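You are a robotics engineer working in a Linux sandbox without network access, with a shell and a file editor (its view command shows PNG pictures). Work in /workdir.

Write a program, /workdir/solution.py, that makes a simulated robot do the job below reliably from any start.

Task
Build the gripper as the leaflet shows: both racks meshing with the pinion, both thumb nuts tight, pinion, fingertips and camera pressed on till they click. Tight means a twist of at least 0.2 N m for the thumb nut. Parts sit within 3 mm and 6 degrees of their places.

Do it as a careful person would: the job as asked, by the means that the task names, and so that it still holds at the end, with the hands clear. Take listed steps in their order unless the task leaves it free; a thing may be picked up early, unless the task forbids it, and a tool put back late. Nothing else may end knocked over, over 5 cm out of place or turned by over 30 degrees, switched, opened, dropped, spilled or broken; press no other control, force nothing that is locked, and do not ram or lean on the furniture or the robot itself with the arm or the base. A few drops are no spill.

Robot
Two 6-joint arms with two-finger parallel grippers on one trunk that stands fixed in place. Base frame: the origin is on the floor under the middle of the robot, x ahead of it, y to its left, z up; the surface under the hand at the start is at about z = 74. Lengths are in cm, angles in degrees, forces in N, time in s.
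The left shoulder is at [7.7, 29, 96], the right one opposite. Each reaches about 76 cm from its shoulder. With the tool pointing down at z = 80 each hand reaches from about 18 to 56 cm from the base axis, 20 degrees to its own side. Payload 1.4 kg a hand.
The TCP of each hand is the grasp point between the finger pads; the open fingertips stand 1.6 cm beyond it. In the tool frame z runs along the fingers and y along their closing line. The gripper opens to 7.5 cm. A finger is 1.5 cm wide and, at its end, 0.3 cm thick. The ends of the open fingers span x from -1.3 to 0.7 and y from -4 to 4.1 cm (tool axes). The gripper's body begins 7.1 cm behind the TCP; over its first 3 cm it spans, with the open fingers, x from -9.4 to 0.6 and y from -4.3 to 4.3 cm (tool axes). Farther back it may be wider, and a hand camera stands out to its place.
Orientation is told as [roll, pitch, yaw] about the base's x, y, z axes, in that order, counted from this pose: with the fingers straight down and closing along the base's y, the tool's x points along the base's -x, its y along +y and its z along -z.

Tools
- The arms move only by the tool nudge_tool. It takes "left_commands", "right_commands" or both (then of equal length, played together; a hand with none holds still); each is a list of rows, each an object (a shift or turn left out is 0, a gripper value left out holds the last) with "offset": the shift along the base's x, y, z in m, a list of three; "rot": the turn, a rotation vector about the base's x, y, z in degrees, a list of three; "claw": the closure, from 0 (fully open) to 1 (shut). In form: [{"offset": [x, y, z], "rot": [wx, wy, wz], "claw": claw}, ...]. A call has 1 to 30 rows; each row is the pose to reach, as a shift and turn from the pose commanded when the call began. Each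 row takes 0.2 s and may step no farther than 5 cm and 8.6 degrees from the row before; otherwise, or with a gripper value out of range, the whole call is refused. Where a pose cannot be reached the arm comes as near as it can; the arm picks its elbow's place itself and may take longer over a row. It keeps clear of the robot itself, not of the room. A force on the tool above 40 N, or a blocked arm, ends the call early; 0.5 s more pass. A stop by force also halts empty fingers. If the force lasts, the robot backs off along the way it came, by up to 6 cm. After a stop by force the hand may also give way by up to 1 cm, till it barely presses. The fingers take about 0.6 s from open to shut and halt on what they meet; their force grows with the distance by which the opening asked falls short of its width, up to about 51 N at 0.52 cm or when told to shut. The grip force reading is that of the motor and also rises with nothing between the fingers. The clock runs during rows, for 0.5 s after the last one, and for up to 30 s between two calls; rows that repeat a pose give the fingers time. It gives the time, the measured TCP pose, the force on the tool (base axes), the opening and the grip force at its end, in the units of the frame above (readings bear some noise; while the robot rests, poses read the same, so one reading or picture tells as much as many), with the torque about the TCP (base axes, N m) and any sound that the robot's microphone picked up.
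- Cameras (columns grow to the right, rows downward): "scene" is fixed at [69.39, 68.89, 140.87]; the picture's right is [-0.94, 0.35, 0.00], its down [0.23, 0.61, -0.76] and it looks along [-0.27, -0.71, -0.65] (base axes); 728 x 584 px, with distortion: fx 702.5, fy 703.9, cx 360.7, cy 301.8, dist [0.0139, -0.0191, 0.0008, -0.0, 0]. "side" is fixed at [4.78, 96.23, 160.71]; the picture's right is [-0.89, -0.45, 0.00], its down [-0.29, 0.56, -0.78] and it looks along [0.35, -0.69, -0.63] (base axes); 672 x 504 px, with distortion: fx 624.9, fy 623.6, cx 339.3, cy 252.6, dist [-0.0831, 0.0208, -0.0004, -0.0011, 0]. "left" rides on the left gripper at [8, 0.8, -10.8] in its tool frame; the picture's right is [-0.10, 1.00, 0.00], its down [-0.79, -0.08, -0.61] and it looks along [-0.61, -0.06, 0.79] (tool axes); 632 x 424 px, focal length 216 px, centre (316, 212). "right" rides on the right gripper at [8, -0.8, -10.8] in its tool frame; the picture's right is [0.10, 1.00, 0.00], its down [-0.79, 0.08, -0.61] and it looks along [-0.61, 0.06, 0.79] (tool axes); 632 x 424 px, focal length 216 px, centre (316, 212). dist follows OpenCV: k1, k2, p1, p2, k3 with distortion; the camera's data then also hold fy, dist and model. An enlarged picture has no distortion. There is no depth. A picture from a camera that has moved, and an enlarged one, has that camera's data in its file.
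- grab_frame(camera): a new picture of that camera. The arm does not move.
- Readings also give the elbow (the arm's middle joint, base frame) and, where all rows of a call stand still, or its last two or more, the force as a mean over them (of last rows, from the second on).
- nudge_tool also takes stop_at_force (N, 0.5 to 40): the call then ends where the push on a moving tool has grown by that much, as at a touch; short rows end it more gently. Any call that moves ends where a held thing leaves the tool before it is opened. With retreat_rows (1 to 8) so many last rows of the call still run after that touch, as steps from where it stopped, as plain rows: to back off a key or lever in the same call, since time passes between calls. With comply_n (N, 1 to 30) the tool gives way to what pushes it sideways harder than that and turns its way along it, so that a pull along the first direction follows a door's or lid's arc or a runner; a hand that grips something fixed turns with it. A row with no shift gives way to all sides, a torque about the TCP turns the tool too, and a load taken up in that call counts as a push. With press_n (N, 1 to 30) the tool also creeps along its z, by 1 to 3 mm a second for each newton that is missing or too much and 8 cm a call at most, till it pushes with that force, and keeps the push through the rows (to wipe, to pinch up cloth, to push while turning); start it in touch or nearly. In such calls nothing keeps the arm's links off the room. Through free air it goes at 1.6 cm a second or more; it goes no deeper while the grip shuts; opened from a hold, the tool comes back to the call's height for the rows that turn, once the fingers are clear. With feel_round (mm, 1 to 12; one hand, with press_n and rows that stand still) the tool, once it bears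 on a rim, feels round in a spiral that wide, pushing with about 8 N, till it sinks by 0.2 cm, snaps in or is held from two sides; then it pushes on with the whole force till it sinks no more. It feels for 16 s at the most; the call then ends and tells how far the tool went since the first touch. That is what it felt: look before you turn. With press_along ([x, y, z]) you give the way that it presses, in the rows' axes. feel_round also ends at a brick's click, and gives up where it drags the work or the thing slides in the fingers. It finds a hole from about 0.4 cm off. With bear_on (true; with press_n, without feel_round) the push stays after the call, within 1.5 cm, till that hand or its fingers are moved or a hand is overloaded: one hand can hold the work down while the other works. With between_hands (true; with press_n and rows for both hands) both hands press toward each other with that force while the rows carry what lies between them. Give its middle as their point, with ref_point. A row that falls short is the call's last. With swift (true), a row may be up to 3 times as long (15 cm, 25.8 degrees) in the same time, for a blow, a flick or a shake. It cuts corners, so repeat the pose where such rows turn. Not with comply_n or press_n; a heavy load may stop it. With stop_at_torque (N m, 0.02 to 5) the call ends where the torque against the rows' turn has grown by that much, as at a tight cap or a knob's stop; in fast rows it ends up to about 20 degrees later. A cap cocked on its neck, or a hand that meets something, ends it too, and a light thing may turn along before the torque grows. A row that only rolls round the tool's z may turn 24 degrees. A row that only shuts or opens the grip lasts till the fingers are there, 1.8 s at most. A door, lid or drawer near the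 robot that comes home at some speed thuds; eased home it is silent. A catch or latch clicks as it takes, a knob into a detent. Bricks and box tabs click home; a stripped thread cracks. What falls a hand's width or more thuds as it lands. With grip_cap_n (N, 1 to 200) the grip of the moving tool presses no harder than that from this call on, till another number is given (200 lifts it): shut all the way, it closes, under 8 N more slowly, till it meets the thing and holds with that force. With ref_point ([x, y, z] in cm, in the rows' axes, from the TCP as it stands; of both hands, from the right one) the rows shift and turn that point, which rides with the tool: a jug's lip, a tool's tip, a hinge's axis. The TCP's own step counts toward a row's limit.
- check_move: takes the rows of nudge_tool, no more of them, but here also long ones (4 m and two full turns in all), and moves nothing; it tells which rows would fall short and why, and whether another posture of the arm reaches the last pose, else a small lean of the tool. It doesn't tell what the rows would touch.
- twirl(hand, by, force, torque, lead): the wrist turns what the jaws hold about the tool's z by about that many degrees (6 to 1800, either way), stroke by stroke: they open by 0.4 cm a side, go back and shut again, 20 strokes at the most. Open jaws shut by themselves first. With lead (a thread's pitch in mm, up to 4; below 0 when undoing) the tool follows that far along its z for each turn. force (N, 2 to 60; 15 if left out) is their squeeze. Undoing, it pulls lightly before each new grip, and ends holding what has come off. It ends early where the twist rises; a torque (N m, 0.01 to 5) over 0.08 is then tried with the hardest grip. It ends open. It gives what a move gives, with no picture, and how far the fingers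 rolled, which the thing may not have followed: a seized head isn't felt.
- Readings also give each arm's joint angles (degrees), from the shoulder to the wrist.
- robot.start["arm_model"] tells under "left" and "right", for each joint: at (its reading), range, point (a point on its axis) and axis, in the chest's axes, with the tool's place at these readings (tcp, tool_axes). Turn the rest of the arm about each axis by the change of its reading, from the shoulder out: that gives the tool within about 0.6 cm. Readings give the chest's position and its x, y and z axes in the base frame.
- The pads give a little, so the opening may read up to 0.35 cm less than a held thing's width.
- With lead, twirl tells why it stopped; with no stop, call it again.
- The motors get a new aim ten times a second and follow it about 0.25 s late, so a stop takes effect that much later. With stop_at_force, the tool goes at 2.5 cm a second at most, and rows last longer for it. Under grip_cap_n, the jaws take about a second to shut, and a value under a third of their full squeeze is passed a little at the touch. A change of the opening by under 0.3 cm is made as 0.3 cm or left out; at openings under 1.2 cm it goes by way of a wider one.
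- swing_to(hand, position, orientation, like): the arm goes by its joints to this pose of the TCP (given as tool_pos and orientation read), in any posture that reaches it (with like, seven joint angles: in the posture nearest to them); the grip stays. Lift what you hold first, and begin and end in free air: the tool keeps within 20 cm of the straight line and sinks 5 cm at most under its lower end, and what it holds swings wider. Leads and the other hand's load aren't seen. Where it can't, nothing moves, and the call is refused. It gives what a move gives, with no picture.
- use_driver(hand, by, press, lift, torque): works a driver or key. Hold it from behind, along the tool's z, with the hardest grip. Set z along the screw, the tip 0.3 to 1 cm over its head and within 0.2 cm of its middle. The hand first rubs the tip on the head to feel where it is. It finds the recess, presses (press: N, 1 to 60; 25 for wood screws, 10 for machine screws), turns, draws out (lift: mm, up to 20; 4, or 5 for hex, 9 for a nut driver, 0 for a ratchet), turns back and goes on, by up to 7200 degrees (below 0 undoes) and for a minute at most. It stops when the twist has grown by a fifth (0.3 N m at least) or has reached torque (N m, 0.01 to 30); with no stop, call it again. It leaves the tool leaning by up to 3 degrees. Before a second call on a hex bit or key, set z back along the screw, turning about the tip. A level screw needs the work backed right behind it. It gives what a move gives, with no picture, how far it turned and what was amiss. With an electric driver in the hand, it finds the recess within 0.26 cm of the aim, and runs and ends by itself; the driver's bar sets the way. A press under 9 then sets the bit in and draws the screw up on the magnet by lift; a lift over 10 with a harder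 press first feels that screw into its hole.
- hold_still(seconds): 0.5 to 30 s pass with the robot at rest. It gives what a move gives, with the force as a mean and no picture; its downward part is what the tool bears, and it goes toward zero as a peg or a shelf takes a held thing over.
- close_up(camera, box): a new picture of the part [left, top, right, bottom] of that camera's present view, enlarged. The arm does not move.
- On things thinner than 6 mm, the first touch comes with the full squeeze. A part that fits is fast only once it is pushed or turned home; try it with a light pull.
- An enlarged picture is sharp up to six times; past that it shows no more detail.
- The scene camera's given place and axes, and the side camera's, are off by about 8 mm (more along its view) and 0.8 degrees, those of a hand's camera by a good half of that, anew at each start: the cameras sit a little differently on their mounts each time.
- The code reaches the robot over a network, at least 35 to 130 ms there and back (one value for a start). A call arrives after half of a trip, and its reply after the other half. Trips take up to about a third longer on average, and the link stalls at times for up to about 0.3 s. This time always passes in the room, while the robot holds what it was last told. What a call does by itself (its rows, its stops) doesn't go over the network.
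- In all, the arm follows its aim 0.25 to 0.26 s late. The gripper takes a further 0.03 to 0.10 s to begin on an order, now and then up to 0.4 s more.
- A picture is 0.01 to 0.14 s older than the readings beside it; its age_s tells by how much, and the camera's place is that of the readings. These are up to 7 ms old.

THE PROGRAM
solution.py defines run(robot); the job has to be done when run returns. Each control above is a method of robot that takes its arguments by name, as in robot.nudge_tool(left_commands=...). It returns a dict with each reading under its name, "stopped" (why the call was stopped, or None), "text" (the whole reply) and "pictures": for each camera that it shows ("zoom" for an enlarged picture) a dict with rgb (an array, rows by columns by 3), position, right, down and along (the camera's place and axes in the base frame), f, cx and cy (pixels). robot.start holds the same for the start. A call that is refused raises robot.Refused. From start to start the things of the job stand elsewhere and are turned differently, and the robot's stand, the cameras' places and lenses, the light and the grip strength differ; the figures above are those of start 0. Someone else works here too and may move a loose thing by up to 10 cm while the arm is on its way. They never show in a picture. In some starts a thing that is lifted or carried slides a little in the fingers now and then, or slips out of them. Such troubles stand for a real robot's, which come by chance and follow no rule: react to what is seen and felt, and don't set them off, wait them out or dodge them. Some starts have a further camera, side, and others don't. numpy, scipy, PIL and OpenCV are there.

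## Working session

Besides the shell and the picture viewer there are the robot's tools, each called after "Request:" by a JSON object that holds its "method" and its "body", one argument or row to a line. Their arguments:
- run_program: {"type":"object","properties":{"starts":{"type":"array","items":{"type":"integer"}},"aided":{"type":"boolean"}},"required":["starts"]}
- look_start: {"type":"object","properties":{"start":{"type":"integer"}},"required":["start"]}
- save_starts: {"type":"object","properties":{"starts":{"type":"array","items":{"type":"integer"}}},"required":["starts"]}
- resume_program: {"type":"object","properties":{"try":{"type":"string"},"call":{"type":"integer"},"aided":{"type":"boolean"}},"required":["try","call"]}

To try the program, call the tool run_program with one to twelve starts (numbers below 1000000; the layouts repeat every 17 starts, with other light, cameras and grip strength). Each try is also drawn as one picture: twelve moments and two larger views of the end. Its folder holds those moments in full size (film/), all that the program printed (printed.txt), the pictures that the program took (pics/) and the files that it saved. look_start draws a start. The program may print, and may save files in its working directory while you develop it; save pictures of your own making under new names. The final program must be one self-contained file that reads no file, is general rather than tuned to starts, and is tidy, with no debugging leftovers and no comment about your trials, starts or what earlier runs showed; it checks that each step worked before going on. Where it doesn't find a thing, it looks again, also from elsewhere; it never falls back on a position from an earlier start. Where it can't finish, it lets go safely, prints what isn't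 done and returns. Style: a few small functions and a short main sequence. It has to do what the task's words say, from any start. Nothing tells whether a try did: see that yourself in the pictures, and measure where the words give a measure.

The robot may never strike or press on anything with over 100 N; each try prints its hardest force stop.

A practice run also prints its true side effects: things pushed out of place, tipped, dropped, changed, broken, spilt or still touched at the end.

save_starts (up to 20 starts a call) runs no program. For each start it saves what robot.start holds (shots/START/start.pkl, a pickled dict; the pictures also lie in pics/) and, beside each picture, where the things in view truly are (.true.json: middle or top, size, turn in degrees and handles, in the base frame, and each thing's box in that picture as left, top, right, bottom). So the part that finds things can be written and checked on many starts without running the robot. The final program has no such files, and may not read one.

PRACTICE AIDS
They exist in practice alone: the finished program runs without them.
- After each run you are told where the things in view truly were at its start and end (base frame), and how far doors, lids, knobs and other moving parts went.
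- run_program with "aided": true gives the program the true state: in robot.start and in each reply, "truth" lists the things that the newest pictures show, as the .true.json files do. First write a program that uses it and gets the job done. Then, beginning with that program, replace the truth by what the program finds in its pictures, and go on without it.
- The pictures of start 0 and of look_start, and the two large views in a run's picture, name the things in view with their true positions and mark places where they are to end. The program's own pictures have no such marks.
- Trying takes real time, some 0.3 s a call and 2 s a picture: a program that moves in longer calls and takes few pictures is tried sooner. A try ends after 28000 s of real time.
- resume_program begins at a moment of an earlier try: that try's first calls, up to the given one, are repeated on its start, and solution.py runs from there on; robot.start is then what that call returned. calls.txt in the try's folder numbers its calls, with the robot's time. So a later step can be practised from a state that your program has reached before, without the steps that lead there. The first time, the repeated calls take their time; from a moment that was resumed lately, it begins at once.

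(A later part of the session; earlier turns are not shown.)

```bash
cd /workdir && cat src/g_job.py
```

```text
# ---------------------------------------------------------------- taking and leaving parts

def pick(table, arm, thing, grasp, width):
    """Looks at the part on the way down, and takes it."""
    top = thing.top - apply(thing.T @ grasp, 1.55 * Z)[2]
    hover = arm.above(thing.T @ grasp, top + 3.0)
    outward = arm.lookout(hover, thing.middle)
    arm.opening = min(width + 1.8, OPEN)
    table.travel(arm, pose(outward * X) @ hover)
    table.loose.remove(thing)
    table.lost = thing.middle
    locate(table, arm, thing, 1.5)
    if outward > 1:
        table.travel(arm, arm.above(thing.T @ grasp, top + 2.5))
    arm.line(arm.above(thing.T @ grasp, top + 0.6), 0.7)
    if not arm.lookout(arm.tool(), thing.middle):
        locate(table, arm, thing, 0.5)
    arm.line(thing.T @ grasp, 0.5)
    arm.settle(thing.T @ grasp)
    log("settled", error(arm.tool(), thing.T @ grasp))
    arm.open_to(0)
    T = inv(arm.tool()) @ thing.T
    arm.held = Thing(thing.name, pose([0, -(T @ grasp)[1, 3], 0]) @ T, width=width)
    if holding(arm):
        arm.rise(3.5)
        if outward := arm.lookout(arm.tool(), apply(arm.tool(), arm.held.middle)):
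            table.travel(arm, pose(outward * X) @ arm.tool())
    check_hold(arm)


def let_go(table, arm):
    """Opens the hand as far as there is room, and rises clear of the part; gives the part as it was left."""
    held, thing = arm.held, Thing(arm.held.name, arm.tool() @ arm.held.T)
    spare = next((spare for spare in (1.8, 1.2) if fits(table, arm, thing, thing.T, inv(held.T), held.width, spare)), 0.7)
    arm.open_to(held.width + spare)
    arm.held, table.lost = None, thing.middle
    arm.rise(thing.top - apply(arm.tool(), 1.55 * Z)[2] + 2.5)
    return thing


def put_down(table, arm, goal):
    """Sets the held part on the table; gives it as it stands there."""
    table.travel(arm, arm.above(goal @ inv(arm.held.T), 2.5))
    with suppress(Trouble):
        check_hold(arm)
    if not holding(arm):
        raise Trouble(f"the {arm.held.name} is not in the hand")
    arm.line(raised(goal @ inv(arm.held.T), -0.4), 0.5)
    log("put", error(goal, arm.tool() @ arm.held.T))
    thing = let_go(table, arm)
    return Thing(thing.name, pose((thing.middle - apply(goal, thing.shape.middle)) * [1, 1, 0]) @ goal)


def fetch(table, name, goal):
    """Takes a part of this kind, by way of the table if need be, so that it can go to the goal; gives the arm."""
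    parts = [thing for thing in table.loose if thing.name == name]
    if not parts:
        raise Trouble(f"the {name} is not to be found")
    thing = min(parts, key=lambda thing: np.linalg.norm(thing.middle - goal[:3, 3]))
    for _ in range(6):
        arm, thing.T, grasp, width, place, last = plan(table, thing, goal)
        log("==", name, arm.side, plan.info[1], "w", width, "at", thing.middle.round(), "lean", *(round(np.sign((T @ grasp)[2, 0]) * -np.arccos(-(T @ grasp)[2, 2].clip(-1, 1)) / DEG) for T in (thing.T, place)))
        table.make_way(arm)
        table.trying = arm, thing.T @ grasp
        pick(table, arm, thing, grasp, width)
        table.trying = arm, place @ grasp
        if last:
            arm.held.T = arm.held.T @ inv(place) @ goal
            return arm
        thing = put_down(table, arm, place)
        table.loose.append(thing)
    raise Trouble(f"the {name} cannot be held as its seat needs")


# ---------------------------------------------------------------- building parts in

def detour(table):
    """The shift from over the next part's seat to where it passes the parts that are built in."""
    return pose(-DETOUR.get(STEPS[len(table.built) - 1][0], 0) * table.seat()[:3, 1])


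def line_up(table, arm, shift):
    """Brings the held part by sight to where the shoulder alone will lower it to its shifted seat; gives the way left."""
    held = arm.held
    lever = 0 if TURNS.get(held.name) == 24 else held.shape.radius
    for look in range(7):
        mouth = shift @ table.seat()
        _, beside, tilt = arm.miss(held.T, mouth, lever)
        gap = (arm.tool() @ held.T)[2, 3] - mouth[2, 3]
        log("line_up", look, "beside", beside, "tilt", tilt / DEG, "gap", gap)
        if gap > 1.3 or beside > 0.45 or tilt > 3 * DEG:
            if gap < 1:
                arm.rise(1.5 - gap)
            goal = mouth @ inv(held.T)
            if held.name in DETOUR and gap > 1.3:
                for height in (gap + 0.3, 0.65) if look else (0.65,):
                    arm.line(raised(detour(table) @ goal, height), 1.0)
            arc = arm.jacobian(arm.solve(goal))[:3, 1]
            arm.line(pose(arc / arc[2] * 0.65) @ goal, 1.0)
        elif gap < 0.18:
            arm.dip(gap - 0.55)
        elif beside > 0.035 + 0.007 * look:
            arm.trim(held.T, mouth, lever)
        else:
            return gap
        sight(table, arm)
    return (arm.tool() @ held.T)[2, 3] - (shift @ table.seat())[2, 3]


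def shove(table, name, off):
    """The sideways force that centres a part which is caught at the mouth of its seat; else none."""
    across = table.body[:3, 1]
    way = -across * (across @ off[:3]) if name == "rack" else -off[:3] * [1, 1, 0]
    caught = name in CAUGHT and off[2] < CAUGHT[name] and 0.05 < np.linalg.norm(way) < 0.5
    return unit(way) * min(1.2 + 13 * np.linalg.norm(way), 4) * caught


def sink(table, arm, height):
    """Takes the part down from this height for as long as it gives way or is in line; gives where it ends, 0 if home."""
    held = arm.held
    clicks = held.name in CLICKS
    forces = [19, 25, 30] if clicks else [5, 5, 8] if held.name == "rack" else [5, 8]
    while "snap" not in arm.sounds or not clicks:
        off = sight(table, arm)
        log("sink", off)
        if off[2] < 0.17 and not clicks:
            break
        aside = shove(table, held.name, off)
        if 0.4 < off[2] < height - 0.25 and not aside.any():
            arm.line(raised(table.seat(), -0.15) @ inv(held.T), 0.6)
        elif forces and (aside.any() or np.hypot(*off[:2]) < (0.2 if off[2] < ENTRY[held.name] - 0.25 else 0.1)):
            arm.press((arm.tool() @ held.T)[:3, 3], forces.pop(0), aside)
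        else:
            return max(off[2], 0.01)
        height = off[2]
    return 0


def insert(table, arm):
    """Brings the held part into its seat; where it is held up, it tries again a little to each side."""
    held, arm.sounds = arm.held, ""
    height = entry = ENTRY[held.name]
    for x, y in [(0, 0), (0, 0), (1, 0), (-1, 0), (0, 1), (0, -1), (0, 0)]:
        aside = table.body[:3, :2] @ (x, y)
        if height > entry - 0.7:
            arm.dip(line_up(table, arm, pose(0.06 * aside + entry * Z)) + 0.55)
            height = entry
        else:
            arm.rise(0.6)
            arm.line(pose(0.2 * aside - 0.15 * Z) @ table.seat() @ inv(held.T), 0.6)
        height = sink(table, arm, height)
        if height == 0:
            return
    raise Trouble(f"the {held.name} does not go home")


def leave(table, arm):
    """Lets go of the part in its seat, and makes sure that it sits there."""
    name, seat, k = arm.held.name, inv(table.body) @ table.seat(), len(table.built)
    let_go(table, arm)
    table.built.append((name, seat))
    pictures = [find_body(table, arm), *side_picture(table, arm)]
    pictures[0] = arm.look(apply(table.body @ seat, SHAPES[name].vertices))
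    at, score = refit(table, pictures, k, [0.2, 0.2, 0.2, 0.03, 0.03, 0.1])
    own = refit(table, pictures[:1], k, [0.2, 0.2, 0.2, 0.03, 0.03, 0.1])  # dev
    if name not in CLICKS and (score < 0.3 or np.linalg.norm(change(seat, at)[:3]) > 0.25):
        table.built.pop()
        table.loose += [Thing(name, table.body @ at)] * (score > 0.35)
        raise Trouble(f"the {name} does not sit in its place")
    if name in PLAY:
        table.built[k] = name, refit(table, pictures, k)[0]


# ---------------------------------------------------------------- tightening the thumb nuts

# A nut's height in the body when it is down, and the pitch of its thread.
NUT_DOWN, PITCH = 6.15, 0.1
# The twists (N m, beyond what free turning takes) that show a tight nut: alone, and with the body turning along.
FIRM, STIFF = 0.27, 0.22


def stroke(table, arm, k, usual):
    """Turns the k-th part, a nut, piece by piece till it feels firm; gives the angle turned and the twist after each piece.

    The hand presses the body on the table meanwhile, so that it stays.
    """
    arm.open_to(0)
    if abs(arm.gap - 2.4) > 0.3:
        raise Trouble("the nut is not between the fingers")
    axis, twists, nut = arm.tool()[:3, 3], [], table.built[k][1]
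    piece = 15 if nut[2, 3] < NUT_DOWN + 0.1 else 30
    path = np.array([q + arm.load(q, axis, -14 * Z) for q in arm.round_about(arm.tool(), axis, -STROKE, 7.6)])
    arm.play(np.linspace(arm.q, path[0], 4)[1:])
    for rows in np.split(path[1:], STROKE // piece):
        arm.play(rows)
        twists.append(arm.reply[arm.side + "_torque"][2])
        table.built[k] = "nut", raised(nut, -min(PITCH * piece * len(twists) / 360, nut[2, 3] - NUT_DOWN))
        if twists[-1] > usual + FIRM or len(twists) > 1 and min(twists[-2:]) > usual + STIFF:
            break
    log("stroke", str(np.array(twists).round(2)), "usual", usual, "gap", arm.gap, arm.reply[arm.side + "_wrist_force"], true("nut"))
    arm.rest()
    arm.open_to(3.6)
    return piece * len(twists), twists


def screw_down(table, k):
    """Turns the k-th part, a thumb nut, till it is down and tight."""
    nut = table.built[k][1]
    cost = stroke_strain(table.arms, table.body @ nut)
    if cost.min() == np.inf:
        raise Trouble("the nut is out of reach")
    a, heading = np.unravel_index(cost.argmin(), cost.shape)
    arm, hold = table.arms[a], raised(nut, NUT_DOWN - nut[2, 3]) @ tool_pose(NUT_GRIP * Z, HEADINGS[heading])
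    table.make_way(arm)
    arm.opening = 4.0
    table.travel(arm, raised(table.body @ hold, 3))
    for height in (1.9, 0):
        find_body(table, arm, 1.0)
        start = raised(level(table.body) @ hold, height)
        arm.line(start, 0.6)
        arm.settle(start)
    for _ in range(24):
        usual, before = np.median(table.free_twists), table.body
        turn, twists = stroke(table, arm, k, usual)
        arm.follow(arm.round_about(start, start[:3, 3], -turn, 20)[::-1], 2.8, swift=True)
        find_body(table, arm, 1.0, [before @ nut @ spin(-a) @ inv(nut) for a in (7, 14, 21, 28) if turn < STROKE or twists[-1] > usual + STIFF])
        if twists[-1] > usual + (STIFF if change(before, table.body)[5] < -5 * DEG else FIRM):
            arm.rise(3.5)
            if table.built[k][1][2, 3] > NUT_DOWN + 0.2:
                raise Trouble("the nut jams before it is down")
            return
        table.free_twists += twists
        start = level(table.body) @ hold
        arm.settle(start)
    raise Trouble("the nut does not get tight")


# ---------------------------------------------------------------- the job

def place_body(table):
    """Stands the body where the hands can work on it from above."""
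    body = next((thing for thing in table.loose if thing.name == "body"), None)
    if body is None:
        raise Trouble("the body is not to be found")
    for goal in islice(work_places(table, body), 6):
        if np.all(goal == body.T):
            break
        try:
            plan(table, body, goal)
        except Trouble:
            continue
        table.loose.append(body := put_down(table, fetch(table, "body", goal), goal))
        break
    table.loose.remove(body)
    table.body = body.T


def build_in(table):
    """Brings the leaflet's next part to its seat."""
    name = STEPS[len(table.built) - 1][0]
    arm = fetch(table, name, table.seat())
    table.travel(arm, arm.above(detour(table) @ table.seat() @ inv(arm.held.T), ENTRY[name] + 2.5))
    arm.anchor()
    checkpoint("hover", arm.side)
    check_hold(arm)
    find_body(table, arm, 1.5)
    post_helper(table, arm, ENTRY[name] + 0.4)
    sight(table, arm)
    insert(table, arm)
    leave(table, arm)
    log("TRUE", true(name))


def free_hands(table):
    """Sets down what a hand still holds, and lifts the hands off the work."""
    for arm in table.arms:
        arm.rest()
        if holding(arm):
            arm.rise(5)
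            table.make_way(arm)
            put_down(table, arm, spare_place(table, arm))
        elif arm is not table.helper and arm.tool()[2, 3] < TABLE + 16:
            if arm.opening == 0:
                arm.open_to(max(arm.gap, arm.held.width if arm.held else 0) + 0.8)
            arm.rise(4)
        if arm.held:
            table.lost, arm.held = arm.tool()[:3, 3], None
    table.make_way()


def persist(table, step, *details):
    """Tries a step again after trouble, with free hands and after looking for what has got lost."""
    for attempt in range(7):
        try:
            if attempt:
                free_hands(table)
            if attempt and step is not survey:
                search(table, attempt > 2)
            return step(table, *details)
        except Trouble as trouble:
            log("TROUBLE", trouble, true(None))
            table.shunned += [table.trying] * (table.trying is not None)
            table.trying, cause = None, trouble
    raise cause


def run(robot):
    table, done = Table([Arm(robot, side) for side in ("left", "right")]), 0
    try:
        persist(table, survey)
        persist(table, place_body)
        for name, _, _ in STEPS:
            checkpoint("begin")
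            persist(table, build_in)
            if name == "nut":
                checkpoint("screw")
                for k in reversed([k for k, (part, _) in enumerate(table.built) if part == "nut"]):
                    persist(table, screw_down, k)
            done += 1
    except Trouble as trouble:
        print(f"Not done, since {trouble}:", ", ".join(name for name, _, _ in STEPS[done:]))
    with suppress(Trouble):
        free_hands(table)
```

```bash
cd /workdir && cat src/f_plan.py
```

```text
# ---------------------------------------------------------------- choosing hands and grasps

# Where a part can be pinched: the closing axis, the width, the point, and the cost of choosing that grip.
GRIPS = dict(body=[(Y, 5.8, (2, 0, 2.6), 0), (Y, 5.8, (-2, 0, 2.6), 0)],
             servo=[(Y, 2.0, (1, 0, 3.45), 0), (X, 5.4, (1, 0, 2.9), 1.5)],
             pinion=[(Y, 2.7, (0, 0, 0.72), 0), (spin(11.25)[:3, 1], 2.67, (0, 0, 0.5), 4)],
             bearing=[(Y, 2.2, (0, 0, 0.62), 0)],
             rack=[(Y, 0.81, (1.79, 0, 3.7), 0), (X, 1.14, (1.79, 0, 3.7), 0.2), (X, 6.4, (0, 0.16, 2.0), 6)],
             spacer=[(Y, 1.4, (0, 0, 1.5), 0)],
             cover=[(Y, 5.8, (0, 0, 0.3), 0)],
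             nut=[(Y, 2.5, (0, 0, 0.85), 0)],
             finger=[(X, 1.29, (0, 1.87, 2.8), 0), (Y, 1.77, (0, 1.87, 2.8), 0.2)],
             tip=[(Y, 2.28, (0, 0, 1.4), 0), (X, 1.49, (0, 0, 1.4), 1.5), (Z, 2.5, (0, 0, 1.25), 1.5)],
             camera=[(X, 2.2, (0, 0, 1.7), 0), (Y, 1.6, (0, 0, 1.7), 1.5), (Z, 3.2, (0, 0, 1.6), 1.5)])
# In how many turns about its upright axis a part looks the same.
TURNS = dict(pinion=16, bearing=24, spacer=24, nut=24, cover=2, tip=2, camera=2)
# A thumb nut's strokes: their angle and the hand's possible headings in degrees, and the hand's height over the nut.
STROKE, HEADINGS, NUT_GRIP = 180, range(0, 360, 15), 2.2


@cache
def twins(name):
    count = TURNS.get(name, 1)
    return np.array([spin(360 * k / count) for k in range(count)])


@cache
def grasps(name, off_middle):
    """The tool's poses in the part's frame, all round each closing axis; the width held at each, and its cost."""
    poses, widths, costs = [], [], []
    shifts = [(0, 0), *ring(0.5, 4)] if off_middle else [(0, 0)]
    for (axis, width, point, cost), flip, angle, (dx, dz) in product(GRIPS[name], (1, -1), range(0, 360, 10), shifts):
        along = spin(angle, axis)[:3, :3] @ (X if axis[2] else -Z)
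        slant = abs((angle + 45) % 90 - 45) * DEG
        beyond = (0.5 - 0.6 * np.sin(slant)) / np.cos(slant)
        T = pose(point, np.c_[np.cross(flip * axis, along), flip * axis, along]) @ pose([dx, 0, dz + beyond - 1.55])
        if SHAPES[name].distance(apply(T, np.array([[-0.2, 0, 1.1]]))) < 0.1 or dx == dz == 0:
            poses.append(T)
            widths.append(width)
            costs.append(cost + 4 * np.hypot(dx, dz))
    return np.array(poses), np.array(widths), np.array(costs)


def laid(name, R, xy):
    """The part resting on the table with this orientation and with its middle over xy."""
    T, shape = pose(turn=R[:3, :3]), SHAPES[name]
    return pose([*(xy - apply(T, shape.middle)[:2]), TABLE - apply(T, shape.vertices)[:, 2].min()]) @ T


def free_spots(table, thing, count=11):
    """Places in easy reach, spread over the table, with as much room round them as can be had."""
    grid = np.array(list(product(np.arange(26, 52, 1.5), np.arange(-42, 46, 1.5), [TABLE + 0.3])))
    gaps = CELL * cv2.distanceTransform(table.mat, cv2.DIST_L2, 3)[table.cell(grid)]
    for other in table.things(thing):
        gaps = np.minimum(gaps, other.shape.distance(apply(inv(other.T), grid)))
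    spots = []
    for near in [(34, 0), (34, 28), (34, -28), (44, 14), (44, -14), (32, 14), (32, -14), (45, 30), (45, -30), (44, 0), (34, 42)][:count]:
        merit = gaps.clip(max=10) - 0.4 * np.linalg.norm(grid[:, :2] - near, axis=1)
        if gaps.max() > min(thing.shape.radius + 1.5, 6):
            spots.append(grid[np.where(gaps > min(thing.shape.radius + 1.5, 6), merit, -99).argmax(), :2])
            gaps[np.linalg.norm(grid[:, :2] - spots[-1], axis=1) < 5] = 0
    return spots


def strain(arm, tools, lift, slant=0.15, margin=0):
    """How awkward these tool poses are for the arm, if it also has to rise from them; inf if out of reach."""
    cost = np.full(tools.shape[:-2], np.inf)
    lean = np.arccos(-tools[..., 2, 2].clip(-1, 1)) / DEG
    usable = (np.abs(tools[..., 2, 1]) < slant) & (lean < 62)
    low, high = arm.angles(tools[usable]), arm.angles(raised(tools[usable], lift))
    room = np.minimum(arm.room(low), arm.room(high))
    stretch = np.nan_to_num(50 - np.minimum(low[:, 2], high[:, 2]) / DEG).clip(0)
    fold = np.nan_to_num(-20 - low[:, 3] / DEG).clip(0)
    near = (room > 3) & (tools[usable][:, 0, 3] < 38)
    points = hand_points(4)[0][::4] @ tools[usable][near][:, :3, :3].swapaxes(1, 2) + tools[usable][near][:, None, :3, 3]
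    room[near] = np.minimum(room[near], 3 * (off_board(points).min(1) - margin) - 1)
    cost[usable] = np.where(room > 3, np.square([lean[usable] / 30, (16 - room).clip(0) / 10, stretch / 10, fold / 8]).sum(0), np.inf)
    return cost


def stroke_strain(arms, nuts, margin=0):
    """How awkward a stroke on a nut at these poses is, for each arm and each heading that it may start at."""
    tools = np.array([nuts @ tool_pose(NUT_GRIP * Z, yaw) for yaw in HEADINGS])
    cost = np.array([strain(arm, tools, 4, margin=margin) for arm in arms])
    return np.max([np.roll(cost, k, 1) for k in range(STROKE // HEADINGS.step + 1)], 0)


def fits(table, arm, thing, T, grasp, width, spare):
    """Whether the hand, opened wider than the part by `spare`, can come down round the part at pose T."""
    points, room = hand_points(min(width + spare, OPEN))
    if thing.shape.distance(apply(grasp, np.vstack([points, hand_points(width + 0.2)[0]]))).min() < 0:
        return False
    return all(table.clearance(apply(raised(T @ grasp, up), points), room, table.things(thing)) > 0
               and leeway(arm, arm.angles(raised(T @ grasp, 1.6 * up)), points) > -0.6 * up for up in (0, 1.5, 3))


def hindrance(table, arm, thing, T, grasp, width, seated):
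    """The extra cost of this grasp at pose T: inf where the hand has no room, some where its camera sees badly."""
    if not fits(table, arm, thing, T, grasp, width, 0.7 if seated else 1.6):
        return np.inf
    if not seated or thing.name == "body":
        return arm.lookout(T @ grasp, apply(T, thing.shape.middle))
    mouth = raised(T, ENTRY[thing.name])
    arm.lens.camera = mouth @ grasp @ arm.mount
    in_sight = next(arm.lens.group_edges(table.assembly(), table.body, [(thing.shape, mouth, 0.08)], 2))
    ray = np.linspace(apply(mouth, thing.shape.middle), arm.lens.camera[:3, 3], 30)[3:]
    hidden = thing.name == "camera" and table.clearance(ray, np.zeros(len(ray)), table.things(thing)) < 0.7
    return 16 * hidden + 8 * (len(in_sight) < 130)


def plan(table, thing, seat, off_middle=False):
    """The first move on the part's best way to its seat, which may lead by places on the table.

    Gives the arm, the part's pose (of those that look alike), the grasp, its width, where the part
    goes, and whether that is the seat.
    """
    name, (holds, widths, extra), arms = thing.name, grasps(thing.name, off_middle), table.arms
    between = [side for side in sides(name)[1:] if thing.T[2, 2] - 0.1 < side[2, 2] < 0.45]
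    postures = [spin(yaw) for yaw in range(0, 360 // TURNS.get(name, 1), 30)]
    postures += [spin(yaw) @ side for side in between for yaw in range(0, 360, 30)]
    spots = free_spots(table, thing, 5 if off_middle or len(between) > 2 else 11)
    places = [thing.T, *(laid(name, R, xy) for xy in spots for R in postures), seat]
    poses = np.array(places)[:, None] @ twins(name)
    tools = poses[:, :, None] @ holds
    costs = [strain(arm, tools, 5) for arm in arms]
    for arm, T in table.shunned:
        costs[arms.index(arm)] += 6 * np.exp(-(((tools - T) ** 2).sum(-2) @ [3, 3, 3, 0.1]))
    cost = np.concatenate(costs, -1) + np.tile(extra, 2)
    hull = hand_points(3)[0][ConvexHull(hand_points(3)[0]).vertices]
    lowest = np.array([(rows[..., :3] @ hull.T).min(-1) + rows[..., 3] for rows in tools[..., 2, :]])
    cost[np.tile(lowest < TABLE + 0.05, 2)] = np.inf
    cost[-1] *= 5
    checked = set()
    while True:
        best, rest = cost.min(1), np.r_[np.full(len(places) - 1, np.inf), 0]
        for _ in range(4):
            onward = (best + rest[:, None])[1:]
            total = best + onward.min(0) + 4
            rest[:-1] = total.min(1)[:-1]
        if rest[0] == np.inf and not off_middle:
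            return plan(table, thing, seat, True)
        if rest[0] == np.inf:
            raise Trouble(f"there is no way to bring the {name} to its seat")
        stops, here = [], 0
        while here != len(places) - 1:
            g = total[here].argmin()
            there = onward[:, g].argmin() + 1
            stops += [(k, cost[k, :, g].argmin(), g) for k in (here, there)]
            here = there
        if checked.issuperset(stops):
            (_, twin, g), (there, last_twin, _) = stops[:2]
            plan.info = rest[0], len(stops) // 2, len(checked)  # dev
            return (arms[g // len(holds)], poses[0, twin], holds[g % len(holds)], widths[g % len(holds)],
                    poses[there, last_twin], len(stops) == 2)
        for k, twin, g in set(stops) - checked:
            a, h = divmod(g, len(holds))
            cost[k, twin, g] += hindrance(table, arms[a], thing, poses[k, twin], holds[h], widths[h], k == len(places) - 1)
        checked.update(stops)


def spare_place(table, arm):
    """The easiest free place for the held part, on the side that is about lowest now."""
    held, T = arm.held, arm.tool() @ arm.held.T
    side = max((side @ twin for side in sides(held.name) for twin in twins(held.name)), key=lambda side: side[2, :3] @ T[2, :3])
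    places = np.array([laid(held.name, spin(yaw) @ side, xy) for xy in free_spots(table, held) for yaw in range(0, 360, 20)])
    cost = strain(arm, places @ inv(held.T), 5, 1.0) + np.linalg.norm(places[:, :3, 3] - T[:3, 3], axis=1) / 20
    order = np.argsort(cost)
    return next((T for T in places[order[:40]] if fits(table, arm, held, T, inv(held.T), held.width, 1.6)), places[order[0]])


def awkwardness(arms, bodies):
    """How hard the work on a body at each of these poses would be, with the fingers straight down."""
    def each(tools):
        return np.array([strain(arm, bodies @ np.array(tools)[:, None], 5) for arm in arms])
    cost = each([tool_pose((0, -3.94, 4.3), -90, -35), tool_pose((0, -3.94, 4.3), 90, 40)]).min((0, 1))
    for stud in (STUD, BACK @ STUD):
        cost += stroke_strain(arms, bodies @ raised(stud, 3), 2).min((0, 1))
    for z in (5, 13):
        cost += 2 * each([tool_pose((0, 0, z), yaw) for yaw in (0, 180)]).min((0, 1))
    return cost


def can_take(table, thing):
    holds, widths, _ = grasps(thing.name, True)
    poses = thing.T @ twins(thing.name)[:12]
    cost = np.array([strain(arm, poses[:, None] @ holds, 5) for arm in table.arms])
    return any(fits(table, table.arms[a], thing, poses[twin], holds[g], widths[g], 1.9)
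               for a, twin, g in np.argwhere(cost < np.inf)[np.argsort(cost[cost < np.inf])[:120]])


def leaves_room(table, T):
    """Whether each part can still be taken when the gripper grows at pose T, or has crept toward that part."""
    trial = Table(table.arms)
    for name, _, _ in STEPS:
        for thing in table.loose:
            way = (thing.middle - T[:3, 3]) * [1, 1, 0]
            trial.body = pose(2 * unit(way)) @ T
            if thing.name == name and np.linalg.norm(way) < 28 and not can_take(trial, thing) and can_take(Table(table.arms), thing):
                return False
        trial.body = T
        trial.built.append((name, inv(T) @ trial.seat()))
    return True


def work_places(table, body):
    """Poses for the body that make the work easy, the best first; its present one counts as somewhat better."""
    poses = np.array([body.T] + [pose([x, y, TABLE]) @ spin(yaw)
                                 for x, y, yaw in product(np.arange(33, 47, 2.5), np.arange(-35, 41, 2.5), range(0, 360, 20))])
    cost = np.max([awkwardness(table.arms, pose(dx * X) @ poses) for dx in (-3.5, 1)], 0)
    cost[1:] += 1.5 + np.linalg.norm(poses[1:, :2, 3] - [37, 0], axis=1) / 40
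    outline = np.array(list(product(np.linspace(-6.6, 6.6, 9), np.linspace(-4.8, 2.9, 6), [0.6])))
    cramped = np.full((1, 3), np.inf)
    for k in np.argsort(cost)[:np.isfinite(cost).sum()]:
        points = apply(poses[k], outline)
        free = k == 0 or table.mat[table.cell(points)].all() and all(
            thing.shape.distance(apply(inv(thing.T), points)).min() > 2.5 for thing in table.things(body))
        if free and cdist(cramped, [poses[k, :3, 3]]).min() > 2.5:
            if leaves_room(table, poses[k]):
                yield poses[k]
            else:
                cramped = np.vstack([cramped, poses[k, :3, 3]])


# ---------------------------------------------------------------- the leaflet's steps

# Each part, the earlier one that it goes on (0 is the body), and its seat in that one's frame.
PITCH_RADIUS = 1.2
RACK, STUD, BACK = pose([0.41, -1.875, 2.7]), pose([5.2, 0, 3.2]), spin(180)
STEPS = [("servo", 0, pose([0, 0, 0.5])), ("pinion", 1, pose([0, 0, 3.9])), ("bearing", 2, pose([0, 0, 1.0])),
         ("rack", 0, RACK), ("rack", 0, BACK @ RACK), ("spacer", 0, STUD), ("spacer", 0, BACK @ STUD),
         ("cover", 0, pose([0, 0, 5.5])), ("nut", 0, raised(STUD, 3.58)), ("nut", 0, BACK @ raised(STUD, 3.58)),
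         ("finger", 4, pose([1.79, 0, 3.45])), ("finger", 5, pose([1.79, 0, 3.45])),
         ("tip", 11, pose([0, 1.875, 4.0])), ("tip", 12, pose([0, 1.875, 4.0])), ("camera", 0, pose([0, -3.94, 1.72]))]
# How far above its seat a part meets what guides it, and the parts that click home.
ENTRY = dict(servo=2.65, pinion=0.42, bearing=0.8, rack=0.82, spacer=4.3, cover=2.0, nut=0.72, finger=1.35, tip=2.0, camera=1.1)
CLICKS = ("pinion", "tip", "camera")
# How far outside of its seat a part comes down, to pass the pinion or the cover.
DETOUR = dict(rack=0.6, camera=2.0)
# How far above its seat a part is caught by its chamfer or its teeth, so that a sideways shove centres it.
CAUGHT = dict(pinion=0.36, rack=0.62, camera=1.0)
```

```bash
cd /workdir && cat src/e_find.py
```

```text
# ---------------------------------------------------------------- finding things

LAID_OUT = dict(tip=spin(90, Y), camera=spin(90, X))
OVERVIEWS = dict(left=[(29, 22, -12), (44, 22, 12), (44, 46, 12), (29, 46, -12)],
                 right=[(29, -2, -12), (44, -2, 12), (44, -26, 12), (29, -26, -12)])


def locate(table, arm, thing, slide):
    """Measures where a loose part lies, within `slide` of where it is thought to be, along the table or across the view."""
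    shapes, blockers = alone(thing.name), table.blockers(thing.middle)
    turn = 1e-3 if TURNS.get(thing.name) == 24 and thing.T[2, 2] > 0.9 else 0.1
    picture, found = arm.look(apply(thing.T, thing.shape.vertices), 0.5 + slide), []
    ray = unit(thing.middle - picture.camera[:3, 3])
    along = [thing.T, picture.cut_out([thing.shape], thing.T, picture.standing(blockers), slide)[0],
             picture.slide(shapes, thing.T, slide, blockers, level_=True)[0]]
    across = [picture.slide(shapes, pose(depth * ray) @ thing.T, slide, blockers)[0] for depth in (0, -0.7, 0.7)]
    for starts, weight in ((along, 1.15), (across, 1.0)):
        for start in starts:
            T, score = fit([picture], shapes, start, [0.4, 0.4, 0.15, 0.006, 0.006, turn], 12, blockers, axes=np.eye(4))
            found.append((weight * picture.evidence(thing.shape, T, blockers), score, T))
    evidence, score, T = max(found, key=lambda guess: guess[0])
    log("pick", score, evidence, error(thing.T, T))
    if score < (0.35 if evidence > 1.1 * thing.shape.radius else 0.45):
        raise Trouble(f"the {thing.name} is not where it was")
    thing.T = T


def calibration_views(table, arm, point, count):
    """Arm postures, as unlike each other as can be, from which the camera sees the point well."""
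    random, found, (points, room) = np.random.default_rng(0), [], hand_points(OPEN)
    for _ in range(2500):
        at = [*point[:2], TABLE] + random.uniform([-22, -18, 14], [6, 18, 22])
        T = tool_pose(at, random.uniform(-130, 130), random.uniform(-25, 35))
        seen = apply(inv(T @ arm.mount), point)
        if abs(seen[0]) < 0.6 * seen[2] and -0.55 * seen[2] < seen[1] < -0.05 * seen[2] and np.linalg.norm(seen) < 38:
            q = arm.angles(T)
            if arm.room(q) > 10 and 45 * DEG < q[2] < 130 * DEG and leeway(arm, q, points) > 3 and table.clearance(apply(T, points), room, []) > 7:
                found.append(q)
    chosen = sorted(found, key=lambda q: np.abs(q - arm.q).sum())[:1]
    while 0 < len(chosen) < count:
        chosen.append(max(found, key=lambda q: np.linalg.norm((chosen - q) * [2, 2, 2, 1.5, 1.5, 0.7], axis=1).min()))
    return chosen[:1] + sorted(chosen[1:], key=lambda q: q[5])


def adjust(arms, sightings, mark):
    """Fits the joints' offsets and the mark's place to sightings: (arm, angles, the mark's pose in the camera)."""
    def placed(x):
        return pose([*x[12:14], 0]) @ mark @ spin(x[14])

    def misfit(x):
        bias, place = dict(zip(arms, x[:12].reshape(2, 6))), placed(x)
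        misses = [change(place, arm.chain(q + bias[arm])[0] @ arm.mount @ seen) / np.repeat([0.12, 0.3 * DEG], 3)
                  for arm, q, seen in sightings]
        return np.concatenate([*misses, x[:12] / (2 * DEG), x[12:] / 10])
    x = least_squares(misfit, np.r_[arms[0].bias, arms[1].bias, 0, 0, 0], loss="soft_l1", x_scale="jac").x
    arms[0].bias, arms[1].bias = x[:6], x[6:12]
    return placed(x)


def calibrate(table, cover):
    """Finds each arm's joint offsets by looking at the cover plate from several postures."""
    sightings = []
    for arm in table.arms[::-1]:
        table.make_way(arm)
        seen = 0
        for q in calibration_views(table, arm, cover.middle, 8):
            table.travel(arm, arm.tool(q))
            slide = 4 if seen < 3 else 1.5
            picture = arm.look(apply(cover.T, cover.shape.vertices), 0.5 + slide)
            T = picture.slide(alone("cover"), cover.T, slide, level_=True)[0]
            T, score = fit([picture], alone("cover"), T, [2, 2, 2, 0.06, 0.06, 0.1], 24, axes=np.eye(4))
            log("calibrate", arm.side, score, error(cover.T, T))
            if score > 0.5:
                seen += 1
                sightings.append((arm, arm.q, inv(arm.lens.camera) @ T))
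                cover.T = adjust(table.arms, sightings, cover.T)
        if seen < 3:
            raise Trouble(f"the {arm.side} hand's camera does not make out the cover plate")


def spot_cover(pictures):
    """The cover plate, as the best match among the orange patches that have the mat round them."""
    found = []
    for picture in pictures:
        against_red, against_blue = picture.hues()
        orange = ((against_red < -0.35) & (against_blue > 0.1)).astype(np.uint8)
        for outline in cv2.findContours(orange, cv2.RETR_EXTERNAL, cv2.CHAIN_APPROX_SIMPLE)[0]:
            flat = picture.on_plane(outline[:, 0], TABLE + 2)[:, :2].astype(np.float32)
            if 50 < cv2.contourArea(flat) < 130:
                found += recognise(picture, np.array([*cv2.minAreaRect(flat)[0], TABLE]), ["cover"], [], loose=1.5)[:1]
    if not found:
        raise Trouble("the cover plate is not to be seen")
    return max(found, key=lambda guess: guess[0])[1]


def same_way(name, A, B, within=0.2):
    """Whether a part looks about the same in these two orientations."""
    return np.abs(A[:3, :3] @ twins(name)[:, :3, :3] - B[:3, :3]).max((1, 2)).min() < within


@cache
def sides(name):
    """The orientations in which a part can rest on the table, the upright one first."""
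    shape, found = SHAPES[name], [np.eye(4)]
    centre = np.average([solid.mean(0) for solid in shape.solids], 0, [ConvexHull(solid).volume for solid in shape.solids])
    planes = ConvexHull(shape.vertices).equations
    for down, offset in zip(planes[:, :3], planes[:, 3]):
        foot = centre - down * (centre @ down + offset)
        others = planes[np.abs(planes[:, :3] @ down) < 0.9999]
        stable = np.all(others[:, :3] @ foot + others[:, 3] < -0.04 * np.linalg.norm(np.cross(others[:, :3], down), axis=1))
        known = any((twins(name)[:, :3, :3] @ -side[2, :3] @ down).max() > 0.97 for side in found)
        if stable and not known and not (name in ("spacer", "bearing") and down[2] > 0.9):
            found.append(pose(turn=Rotation.align_vectors([-Z], [down])[0].as_matrix()))
    return found


@cache
def orientations(name, fallen):
    found = []
    for side, yaw in product(sides(name) if fallen else [LAID_OUT.get(name, np.eye(4))], range(0, 360, 15)):
        if not any(same_way(name, spin(yaw) @ side, other, 0.1) for other in found):
            found.append(spin(yaw) @ side)
    return found


def recognise(picture, point, names, blockers, fallen=False, loose=0.4):
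    """Tries these parts on what stands out from the mat near the point; gives (evidence, thing), the best first."""
    standing, rough, found = picture.standing(blockers), [], []
    for name in names:
        ways = [(R, *STANDS[name]) for R in orientations(name, False) if name in STANDS]
        ways += [(R, 0) for R in orientations(name, fallen) if fallen or not ways]
        for R, height, *stand in ways:
            shapes = [SHAPES[name], *stand]
            rough.append((*picture.cut_out(shapes, raised(laid(name, R, point[:2]), height), standing, 3), name, shapes))
    rough.sort(key=lambda guess: -guess[1])
    for k, (T, match, name, shapes) in enumerate(rough):
        if match > 0.5 * rough[0][1] and sum(guess[2] == name for guess in rough[:k]) < (14 if name == "tip" else 6) * (1 + 2 * fallen):
            middle, tilt = apply(T, shapes[0].middle), 0.1 if fallen else 0.05 * loose
            starts = [pose(middle) @ spin(turn) @ pose(-middle) @ T for turn in ((-5, 0, 5) if shapes[0].radius > 3 else (0,))]
            T = max((picture.slide(alone(name), start, 1.2, blockers, True) for start in starts), key=lambda slid: slid[1])[0]
            T, score = fit([picture], alone(name), T, [0.5, 0.5, loose, tilt, tilt, 0.2], 12, blockers, axes=np.eye(4))
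            if score > 0.3:
                match = max(picture.cut_out(shapes, T, standing, 0)[1], 0)
                found.append((picture.evidence(shapes[0], T, blockers) * match, Thing(name, T)))
    return sorted(found, key=lambda guess: -guess[0])


def viewpoint(table, point, used):
    """An arm and a pose for a close look at the point, from another side than along the used rays."""
    options, (points, room) = [], hand_points(OPEN)
    views = list(product(range(-150, 151, 25), (28, 40, 52), (12, 25), (28, 35, 44)))
    rays = np.array([apply(spin(yaw) @ spin(-tilt, Y), -Z) for yaw, tilt, _, _ in views])
    tools = np.array([tool_pose(point - ray * distance, yaw, tilt - off) @ pose([-8, 0, 10.8])
                      for ray, (yaw, tilt, off, distance) in zip(rays, views)])
    for arm in table.arms:
        q = arm.angles(tools)
        cost = [distance / 12 + abs(tilt - 40) / 30 for _, tilt, _, distance in views] + 0.3 * np.abs(q - arm.q).sum(1)
        cost += sum(6 * (rays @ ray - 0.4).clip(0) for ray in used)
        usable = (arm.room(q) > 6) & (q[:, 2] < 135 * DEG) & (tools[:, 2, 3] > TABLE + 12)
        options += [(cost[k], arm, tools[k], rays[k]) for k in np.flatnonzero(usable)]
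    for _, arm, T, ray in sorted(options, key=lambda option: option[0]):
        sight = point - ray * np.arange(3, 20.0)[:, None]
        if (leeway(arm, arm.angles(T), points) > 2 and table.clearance(apply(T, points), room, table.things()) > 3
                and table.clearance(sight, np.zeros(len(sight)), table.things()) > 0.7 and off_board(sight).min() > 2.8):
            return arm, T, ray
    return None, None, None


def identify(table, point, size, names, fallen=False):
    """Looks at what stands near the point, from further sides while in doubt; gives the part or None."""
    rays, tally = [], []
    for look in range(3):
        arm, T, ray = viewpoint(table, point, rays)
        if arm is None:
            break
        rays.append(ray)
        table.make_way(arm)
        table.travel(arm, T)
        picture = arm.look(point + size * np.array([X, -X, Y, -Y, 0.8 * Z]), 1.5)
        found = recognise(picture, point, names, table.blockers(point), fallen)
        log("identify", point.round(1), size, [(thing.name, round(float(evidence), 1)) for evidence, thing in found[:2]])
        found = [(evidence, thing) for evidence, thing in found if evidence > 1.15 * thing.shape.radius
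                 and all(other.shape.distance(apply(inv(other.T), thing.middle)) > 0.3 for other in table.loose)]
        if not found:
            if look:
                break
            continue
        point, counted = found[0][1].middle, []
        for evidence, thing in found:
            if np.linalg.norm(thing.middle - point) < 1.5:
                entry = next((e for e in tally if e[1].name == thing.name and same_way(thing.name, e[1].T, thing.T)), None)
                if entry is None:
                    tally.append(entry := [0, thing])
                if not any(entry is other for other in counted):
                    entry[:] = entry[0] + evidence, thing
                    counted.append(entry)
        tally.sort(key=lambda entry: -entry[0])
        if tally[0][0] - (tally[1][0] if tally[1:] else 0) > 1.5:
            break
    return tally[0][1] if tally else None


def unknown_spots(table, pictures, least):
    """Where on the mat at least this share of the pictures shows something unknown: the middles and sizes."""
    share = table.votes(pictures, table.things())[0] * table.mat * (GRID[..., 0] < 73) * (np.abs(GRID[..., 1]) < 68)
    count, labels = cv2.connectedComponents((share > least).astype(np.uint8))
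    spots = []
    for patch in (GRID[labels == k] + 0.8 * Z for k in range(1, count)):
        patch = patch[np.linalg.norm(patch - patch[(cdist(patch, patch) < 4).sum(1).argmax()], axis=1) < 8.5]
        if len(patch) > 2:
            spots.append((patch.mean(0), np.linalg.norm(patch - patch.mean(0), axis=1).max() + 1.5))
    return spots


def missing(table):
    wanted = Counter(["body"] * (table.body is None) + [step[0] for step in STEPS[len(table.built) - 1:]])
    return list(wanted - Counter(thing.name for thing in table.loose))


def explore(table, pictures, near=None):
    """Identifies the unknown spots of these pictures, until no part is missing or no spot is left.

    With `near`, the spots closest to that point come first, and a part may lie on any side.
    """
    tried, here, shares, fallen = [], pictures[-1].camera[:3, 3], [0.68, 0.45, 0.28], near is not None

    def turn(spot):
        return np.linalg.norm(spot[0] - near) if fallen else np.linalg.norm((spot[0] - here) * [0.5, 1, 0]) + 2 * spot[0][1]
    while missing(table) and shares and len(tried) < (8 if fallen else 40):
        spots = [(point, size) for point, size in unknown_spots(table, pictures, shares[0])
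                 if all(np.linalg.norm(point - other) > 1.5 for other in tried)]
        if not spots:
            shares.pop(0)
            continue
        here, size = min(spots, key=turn)
        thing = identify(table, here, min(size, 9), missing(table) if fallen else list(SHAPES), fallen)
        if thing is None or np.linalg.norm(thing.middle - here) < 1.5 + thing.shape.radius / 2:
            tried.append(here)
        if thing:
            table.add(thing)


def overview(table):
    """Whole pictures of the table from above, each with the arm and its joint angles; each tour looks from elsewhere."""
    views, yaw = [], (0, 15, -15)[table.tours % 3]
    table.tours += 1
    for arm in table.arms:
        table.make_way(arm)
        for x, y, lean in OVERVIEWS[arm.side]:
            table.travel(arm, tool_pose([x, y, TABLE + 20], yaw, lean))
            views.append((arm, arm.q, arm.look()))
    return views


def survey(table):
    """Calibrates the arms and finds all parts."""
    table.loose, table.stands = [], []
    if not all(arm.find_mount() or arm.find_mount() for arm in table.arms):
        raise Trouble("a hand's camera does not make out the fingers")
    views = overview(table)
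    pictures = [picture for _, _, picture in views]
    table.chart(pictures)
    cover = spot_cover(pictures)
    cover.T = raised(level(cover.T), TABLE + STANDS["cover"][0] - cover.T[2, 3])
    calibrate(table, cover)
    table.add(cover)
    for arm, q, picture in views:
        picture.camera, picture.blockers = arm.tool(q) @ arm.mount, [(jaws_shape(OPEN), arm.tool(q), 0.04)]
    table.chart(pictures)
    explore(table, pictures)


def search(table, afresh):
    """Looks for the missing parts: from two sides round the place where one got lost, then all over the table."""
    near, pictures, rays = np.array([38, 0, TABLE]) if table.lost is None else np.r_[table.lost[:2], TABLE + 1], [], []
    for _ in range(2 if missing(table) and not afresh else 0):
        arm, T, ray = viewpoint(table, near, rays)
        if arm:
            table.make_way(arm)
            table.travel(arm, T)
            pictures.append(arm.look())
            rays.append(ray)
    if pictures:
        explore(table, pictures, near)
    if missing(table):
        explore(table, [picture for _, _, picture in overview(table)], near)


# ---------------------------------------------------------------- watching the work

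# How far a built-in part may shift and turn in its seat.
PLAY = dict(servo=[0.04, 0.04, 0.01, 0.003, 0.003, 0.01], pinion=[0.04, 0.04, 0.01, 0.003, 0.003, 0.06],
            rack=[0.15, 0.03, 0.01, 0.005, 0.002, 0.005], finger=[0.1, 0.05, 0.01, 0.006, 0.006, 0.03])


def holding(arm):
    return arm.held is not None and -0.5 < arm.gap - arm.held.width < 0.3


def carried(arm):
    return [(arm.held.shape, arm.tool() @ arm.held.T, 0.08)] if arm.held else []


def check_hold(arm, others=(), blockers=()):
    """Measures how the held part sits in the fingers, where it may have slid; other pictures tell its depth."""
    held, shapes, tool = arm.held, alone(arm.held.name), arm.tool()
    if not holding(arm):
        raise Trouble(f"the {held.name} is not in the hand")
    pictures = [arm.look(apply(tool @ held.T, held.shape.vertices), 0.8), *others]
    ray = unit((tool @ held.T - pictures[0].camera)[:3, 3])

    def best(starts, spread):
        found = [fit(pictures, shapes, start, spread, 12, blockers, axes=tool) for start in starts]
        return max(((sum(picture.evidence(held.shape, T, blockers) for picture in pictures), score, T) for T, score in found),
                   key=lambda guess: guess[0])
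    depths = (0, -0.22, 0.22) if others else (0,)
    evidence, score, T = best([pose(ray * depth) @ tool @ held.T for depth in depths], [0.15] * 3 + [0.03] * 3)
    first = score  # dev
    if score < 0.5:
        slid = best([pictures[0].slide(shapes, tool @ pose(Z) @ spin(turn, Y) @ pose(-Z) @ held.T, 1.3, blockers)[0]
                     for turn in (0, -8, 8, -16, 16, -28, 28)], [0.3, 0.15, 0.3, 0.03, 0.1, 0.03])
        score, T = slid[1:] if slid[0] > 1.15 * max(evidence, 0) else (score, T)
    log("held", len(others), first, score, error(held.T, inv(tool) @ T), "gap", arm.gap - held.width)
    if score < 0.3:
        raise Trouble(f"the {held.name} sits askew in the hand")
    held.T = inv(tool) @ T


def refit(table, pictures, k, spread=None, blockers=()):
    """Fits the k-th built-in part alone; gives its pose on the body, and a score."""
    name, at = table.built[k]
    others = [(shape, table.body @ T, 0.0) for i, (shape, T) in enumerate(table.assembly()) if i != k]
    T, score = fit(pictures, alone(name), table.body @ at, spread or PLAY[name], 12 if spread else 8, [*others, *blockers])
    log("refit", name, len(pictures), score, change(table.body @ at, T))
    return (inv(table.body) @ T if score > 0.35 else at), score


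def find_body(table, arm, slide=0.0, guesses=()):
    """Measures where the assembly stands, near its last pose or one of the guesses; gives the picture."""
    shapes, starts, blockers = table.assembly(), [table.body, *guesses], carried(arm)
    corners = np.vstack([apply(at, shape.vertices) for shape, at in shapes])
    close = arm.look(np.vstack([apply(T, corners) for T in starts]), 0.5 + slide)

    def best(picture, starts):
        return max((fit([picture], shapes, T, [0.5, 0.5, 0.25, 0.009, 0.009, 0.06], 16, blockers, raised(level(T), TABLE - T[2, 3]))
                    for T in starts), key=lambda found: found[1])
    T, score = best(close, [close.slide(shapes, T, slide, blockers, level_=True)[0] if slide else T for T in starts])
    if score < 0.45:
        starts = [table.body @ spin(yaw) for yaw in (-5, 0, 5)]
        starts += [close.slide(shapes, T, 1.5, blockers, level_=True)[0] for T in starts]
        T, score = max((T, score), best(close, starts), key=lambda found: found[1])
    log("body", score, error(table.body, T))
    if score < 0.4:
        whole = arm.look()
        slid = [whole.slide(shapes, table.body @ spin(yaw), 12, blockers, level_=True) for yaw in range(-84, 85, 6)]
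        elsewhere, better = best(whole, [T for T, _ in sorted(slid, key=lambda guess: -guess[1])[:6]])
        log("body again", better, error(table.body, elsewhere))
        moved = better > max(score + 0.1, 0.4) and np.abs(apply(elsewhere, corners) - apply(T, corners)).max() > 0.7
        table.body = elsewhere if moved else table.body
        if moved or score < 0.27:
            raise Trouble("the body is not where it was")
    table.body = T
    return close


@cache
def side_views():
    """Tool poses that look at the origin from low down, in rows of the same direction, and their distances."""
    ways = list(product((0, -30, 30), (8, 24), (26, 33, 41)))
    tools = [[tool_pose(apply(spin(yaw) @ spin(-tilt, Y), distance * Z), yaw + pan, tilt - off) @ pose([-8, 0, 10.8])
              for pan, off, distance in ways] for yaw, tilt in product(range(0, 360, 15), (50, 60, 70))]
    return np.array(tools), np.array(ways)[:, 2]


def post_helper(table, arm, height):
    """Brings the other hand to where it best sees the depth of the held part, this high over its seat."""
    helper, held, T = table.other(arm), arm.held, raised(table.seat(), height)
    tool, middle, (points, room) = T @ inv(held.T), apply(T, held.shape.middle), hand_points(OPEN)
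    ray, lens, mate = unit(middle - (tool @ arm.mount)[:3, 3]), helper.lens, table.mate()
    blockers = [(jaws_shape(held.width), tool, 0.05), (held.shape, T, -0.03)] + [b[:2] + (-0.03,) for b in table.blockers(middle)]
    tools = pose(middle) @ side_views()[0]
    q = helper.angles(tools)
    cost = np.where((helper.room(q) > 5) & (q[..., 2] < 140 * DEG), 2 * np.log(side_views()[1]) + 0.1 * np.abs(q - helper.q).sum(-1), np.inf)
    for k in np.flatnonzero(np.isfinite(cost).any(1)):
        lens.camera = tools[k, 0] @ helper.mount
        seen, uv, normals = lens.edges(held.shape, T, blockers, 2)
        cost[k] -= np.log(1 + (((lens.pixels(seen + ray) - uv) * normals).sum(1) ** 2).sum())
        cost[k] -= 0.5 * np.log(5 + len(lens.edges(SHAPES[table.built[mate][0]], table.body @ table.built[mate][1], blockers, 2)[0]))
    worker = [bulk(arm, arm.q), bulk(arm, arm.solve(raised(tool, -height)))]
    for index in zip(*np.unravel_index(np.argsort(cost, None)[:np.isfinite(cost).sum()], cost.shape)):
        if (leeway(helper, q[index], points) > 2 and min(apart(bulk(helper, q[index]), other) for other in worker) > 8.5
                and table.clearance(apply(tools[index], points), room, table.things()) > 2.5 and table.route(helper, tools[index])[1] > 0):
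            log("helper", index[0] // 3 * 15, (50, 60, 70)[index[0] % 3], index[1], cost[index], cost.min())
            table.helper = helper
            return table.travel(helper, tools[index])
    log("helper none")


def side_picture(table, arm):
    """The helper's picture of the work as a list, with its camera placed by the assembly; empty if that fails."""
    if table.helper is None:
        return []
    shapes, blockers = table.assembly(), carried(arm)
    placed = [(shape, table.body @ at, 0) for shape, at in shapes] + blockers
    picture = table.helper.look(np.vstack([apply(T, shape.vertices) for shape, T, _ in placed]), 0.8)
    picture.blockers += [(jaws_shape(arm.gap), arm.tool(), 0.1)] + [(thing.shape, thing.T, 0.2) for thing in table.loose
                                                                    if np.linalg.norm(thing.middle - table.body[:3, 3]) < 20]
    T, score = fit([picture], shapes, picture.slide(shapes, table.body, 1.0, blockers)[0], [0.3] * 3 + [0.01] * 3, 12, blockers)
    log("side", score, error(table.body, T))
    picture.camera = table.body @ inv(T) @ picture.camera
    return [picture] if score > 0.4 else []


def sight(table, arm, slide=0.0):
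    """Measures the assembly, the held part and the part that it has to suit; gives how far it is off its seat."""
    pictures = [find_body(table, arm, slide), *side_picture(table, arm)]
    check_hold(arm, pictures[1:], [(shape, table.body @ at, 0.0) for shape, at in table.assembly()])
    k = table.mate()
    if table.built[k][0] in PLAY:
        table.built[k] = table.built[k][0], refit(table, pictures, k, None, carried(arm))[0]
    return error(table.seat(), arm.tool() @ arm.held.T)
```

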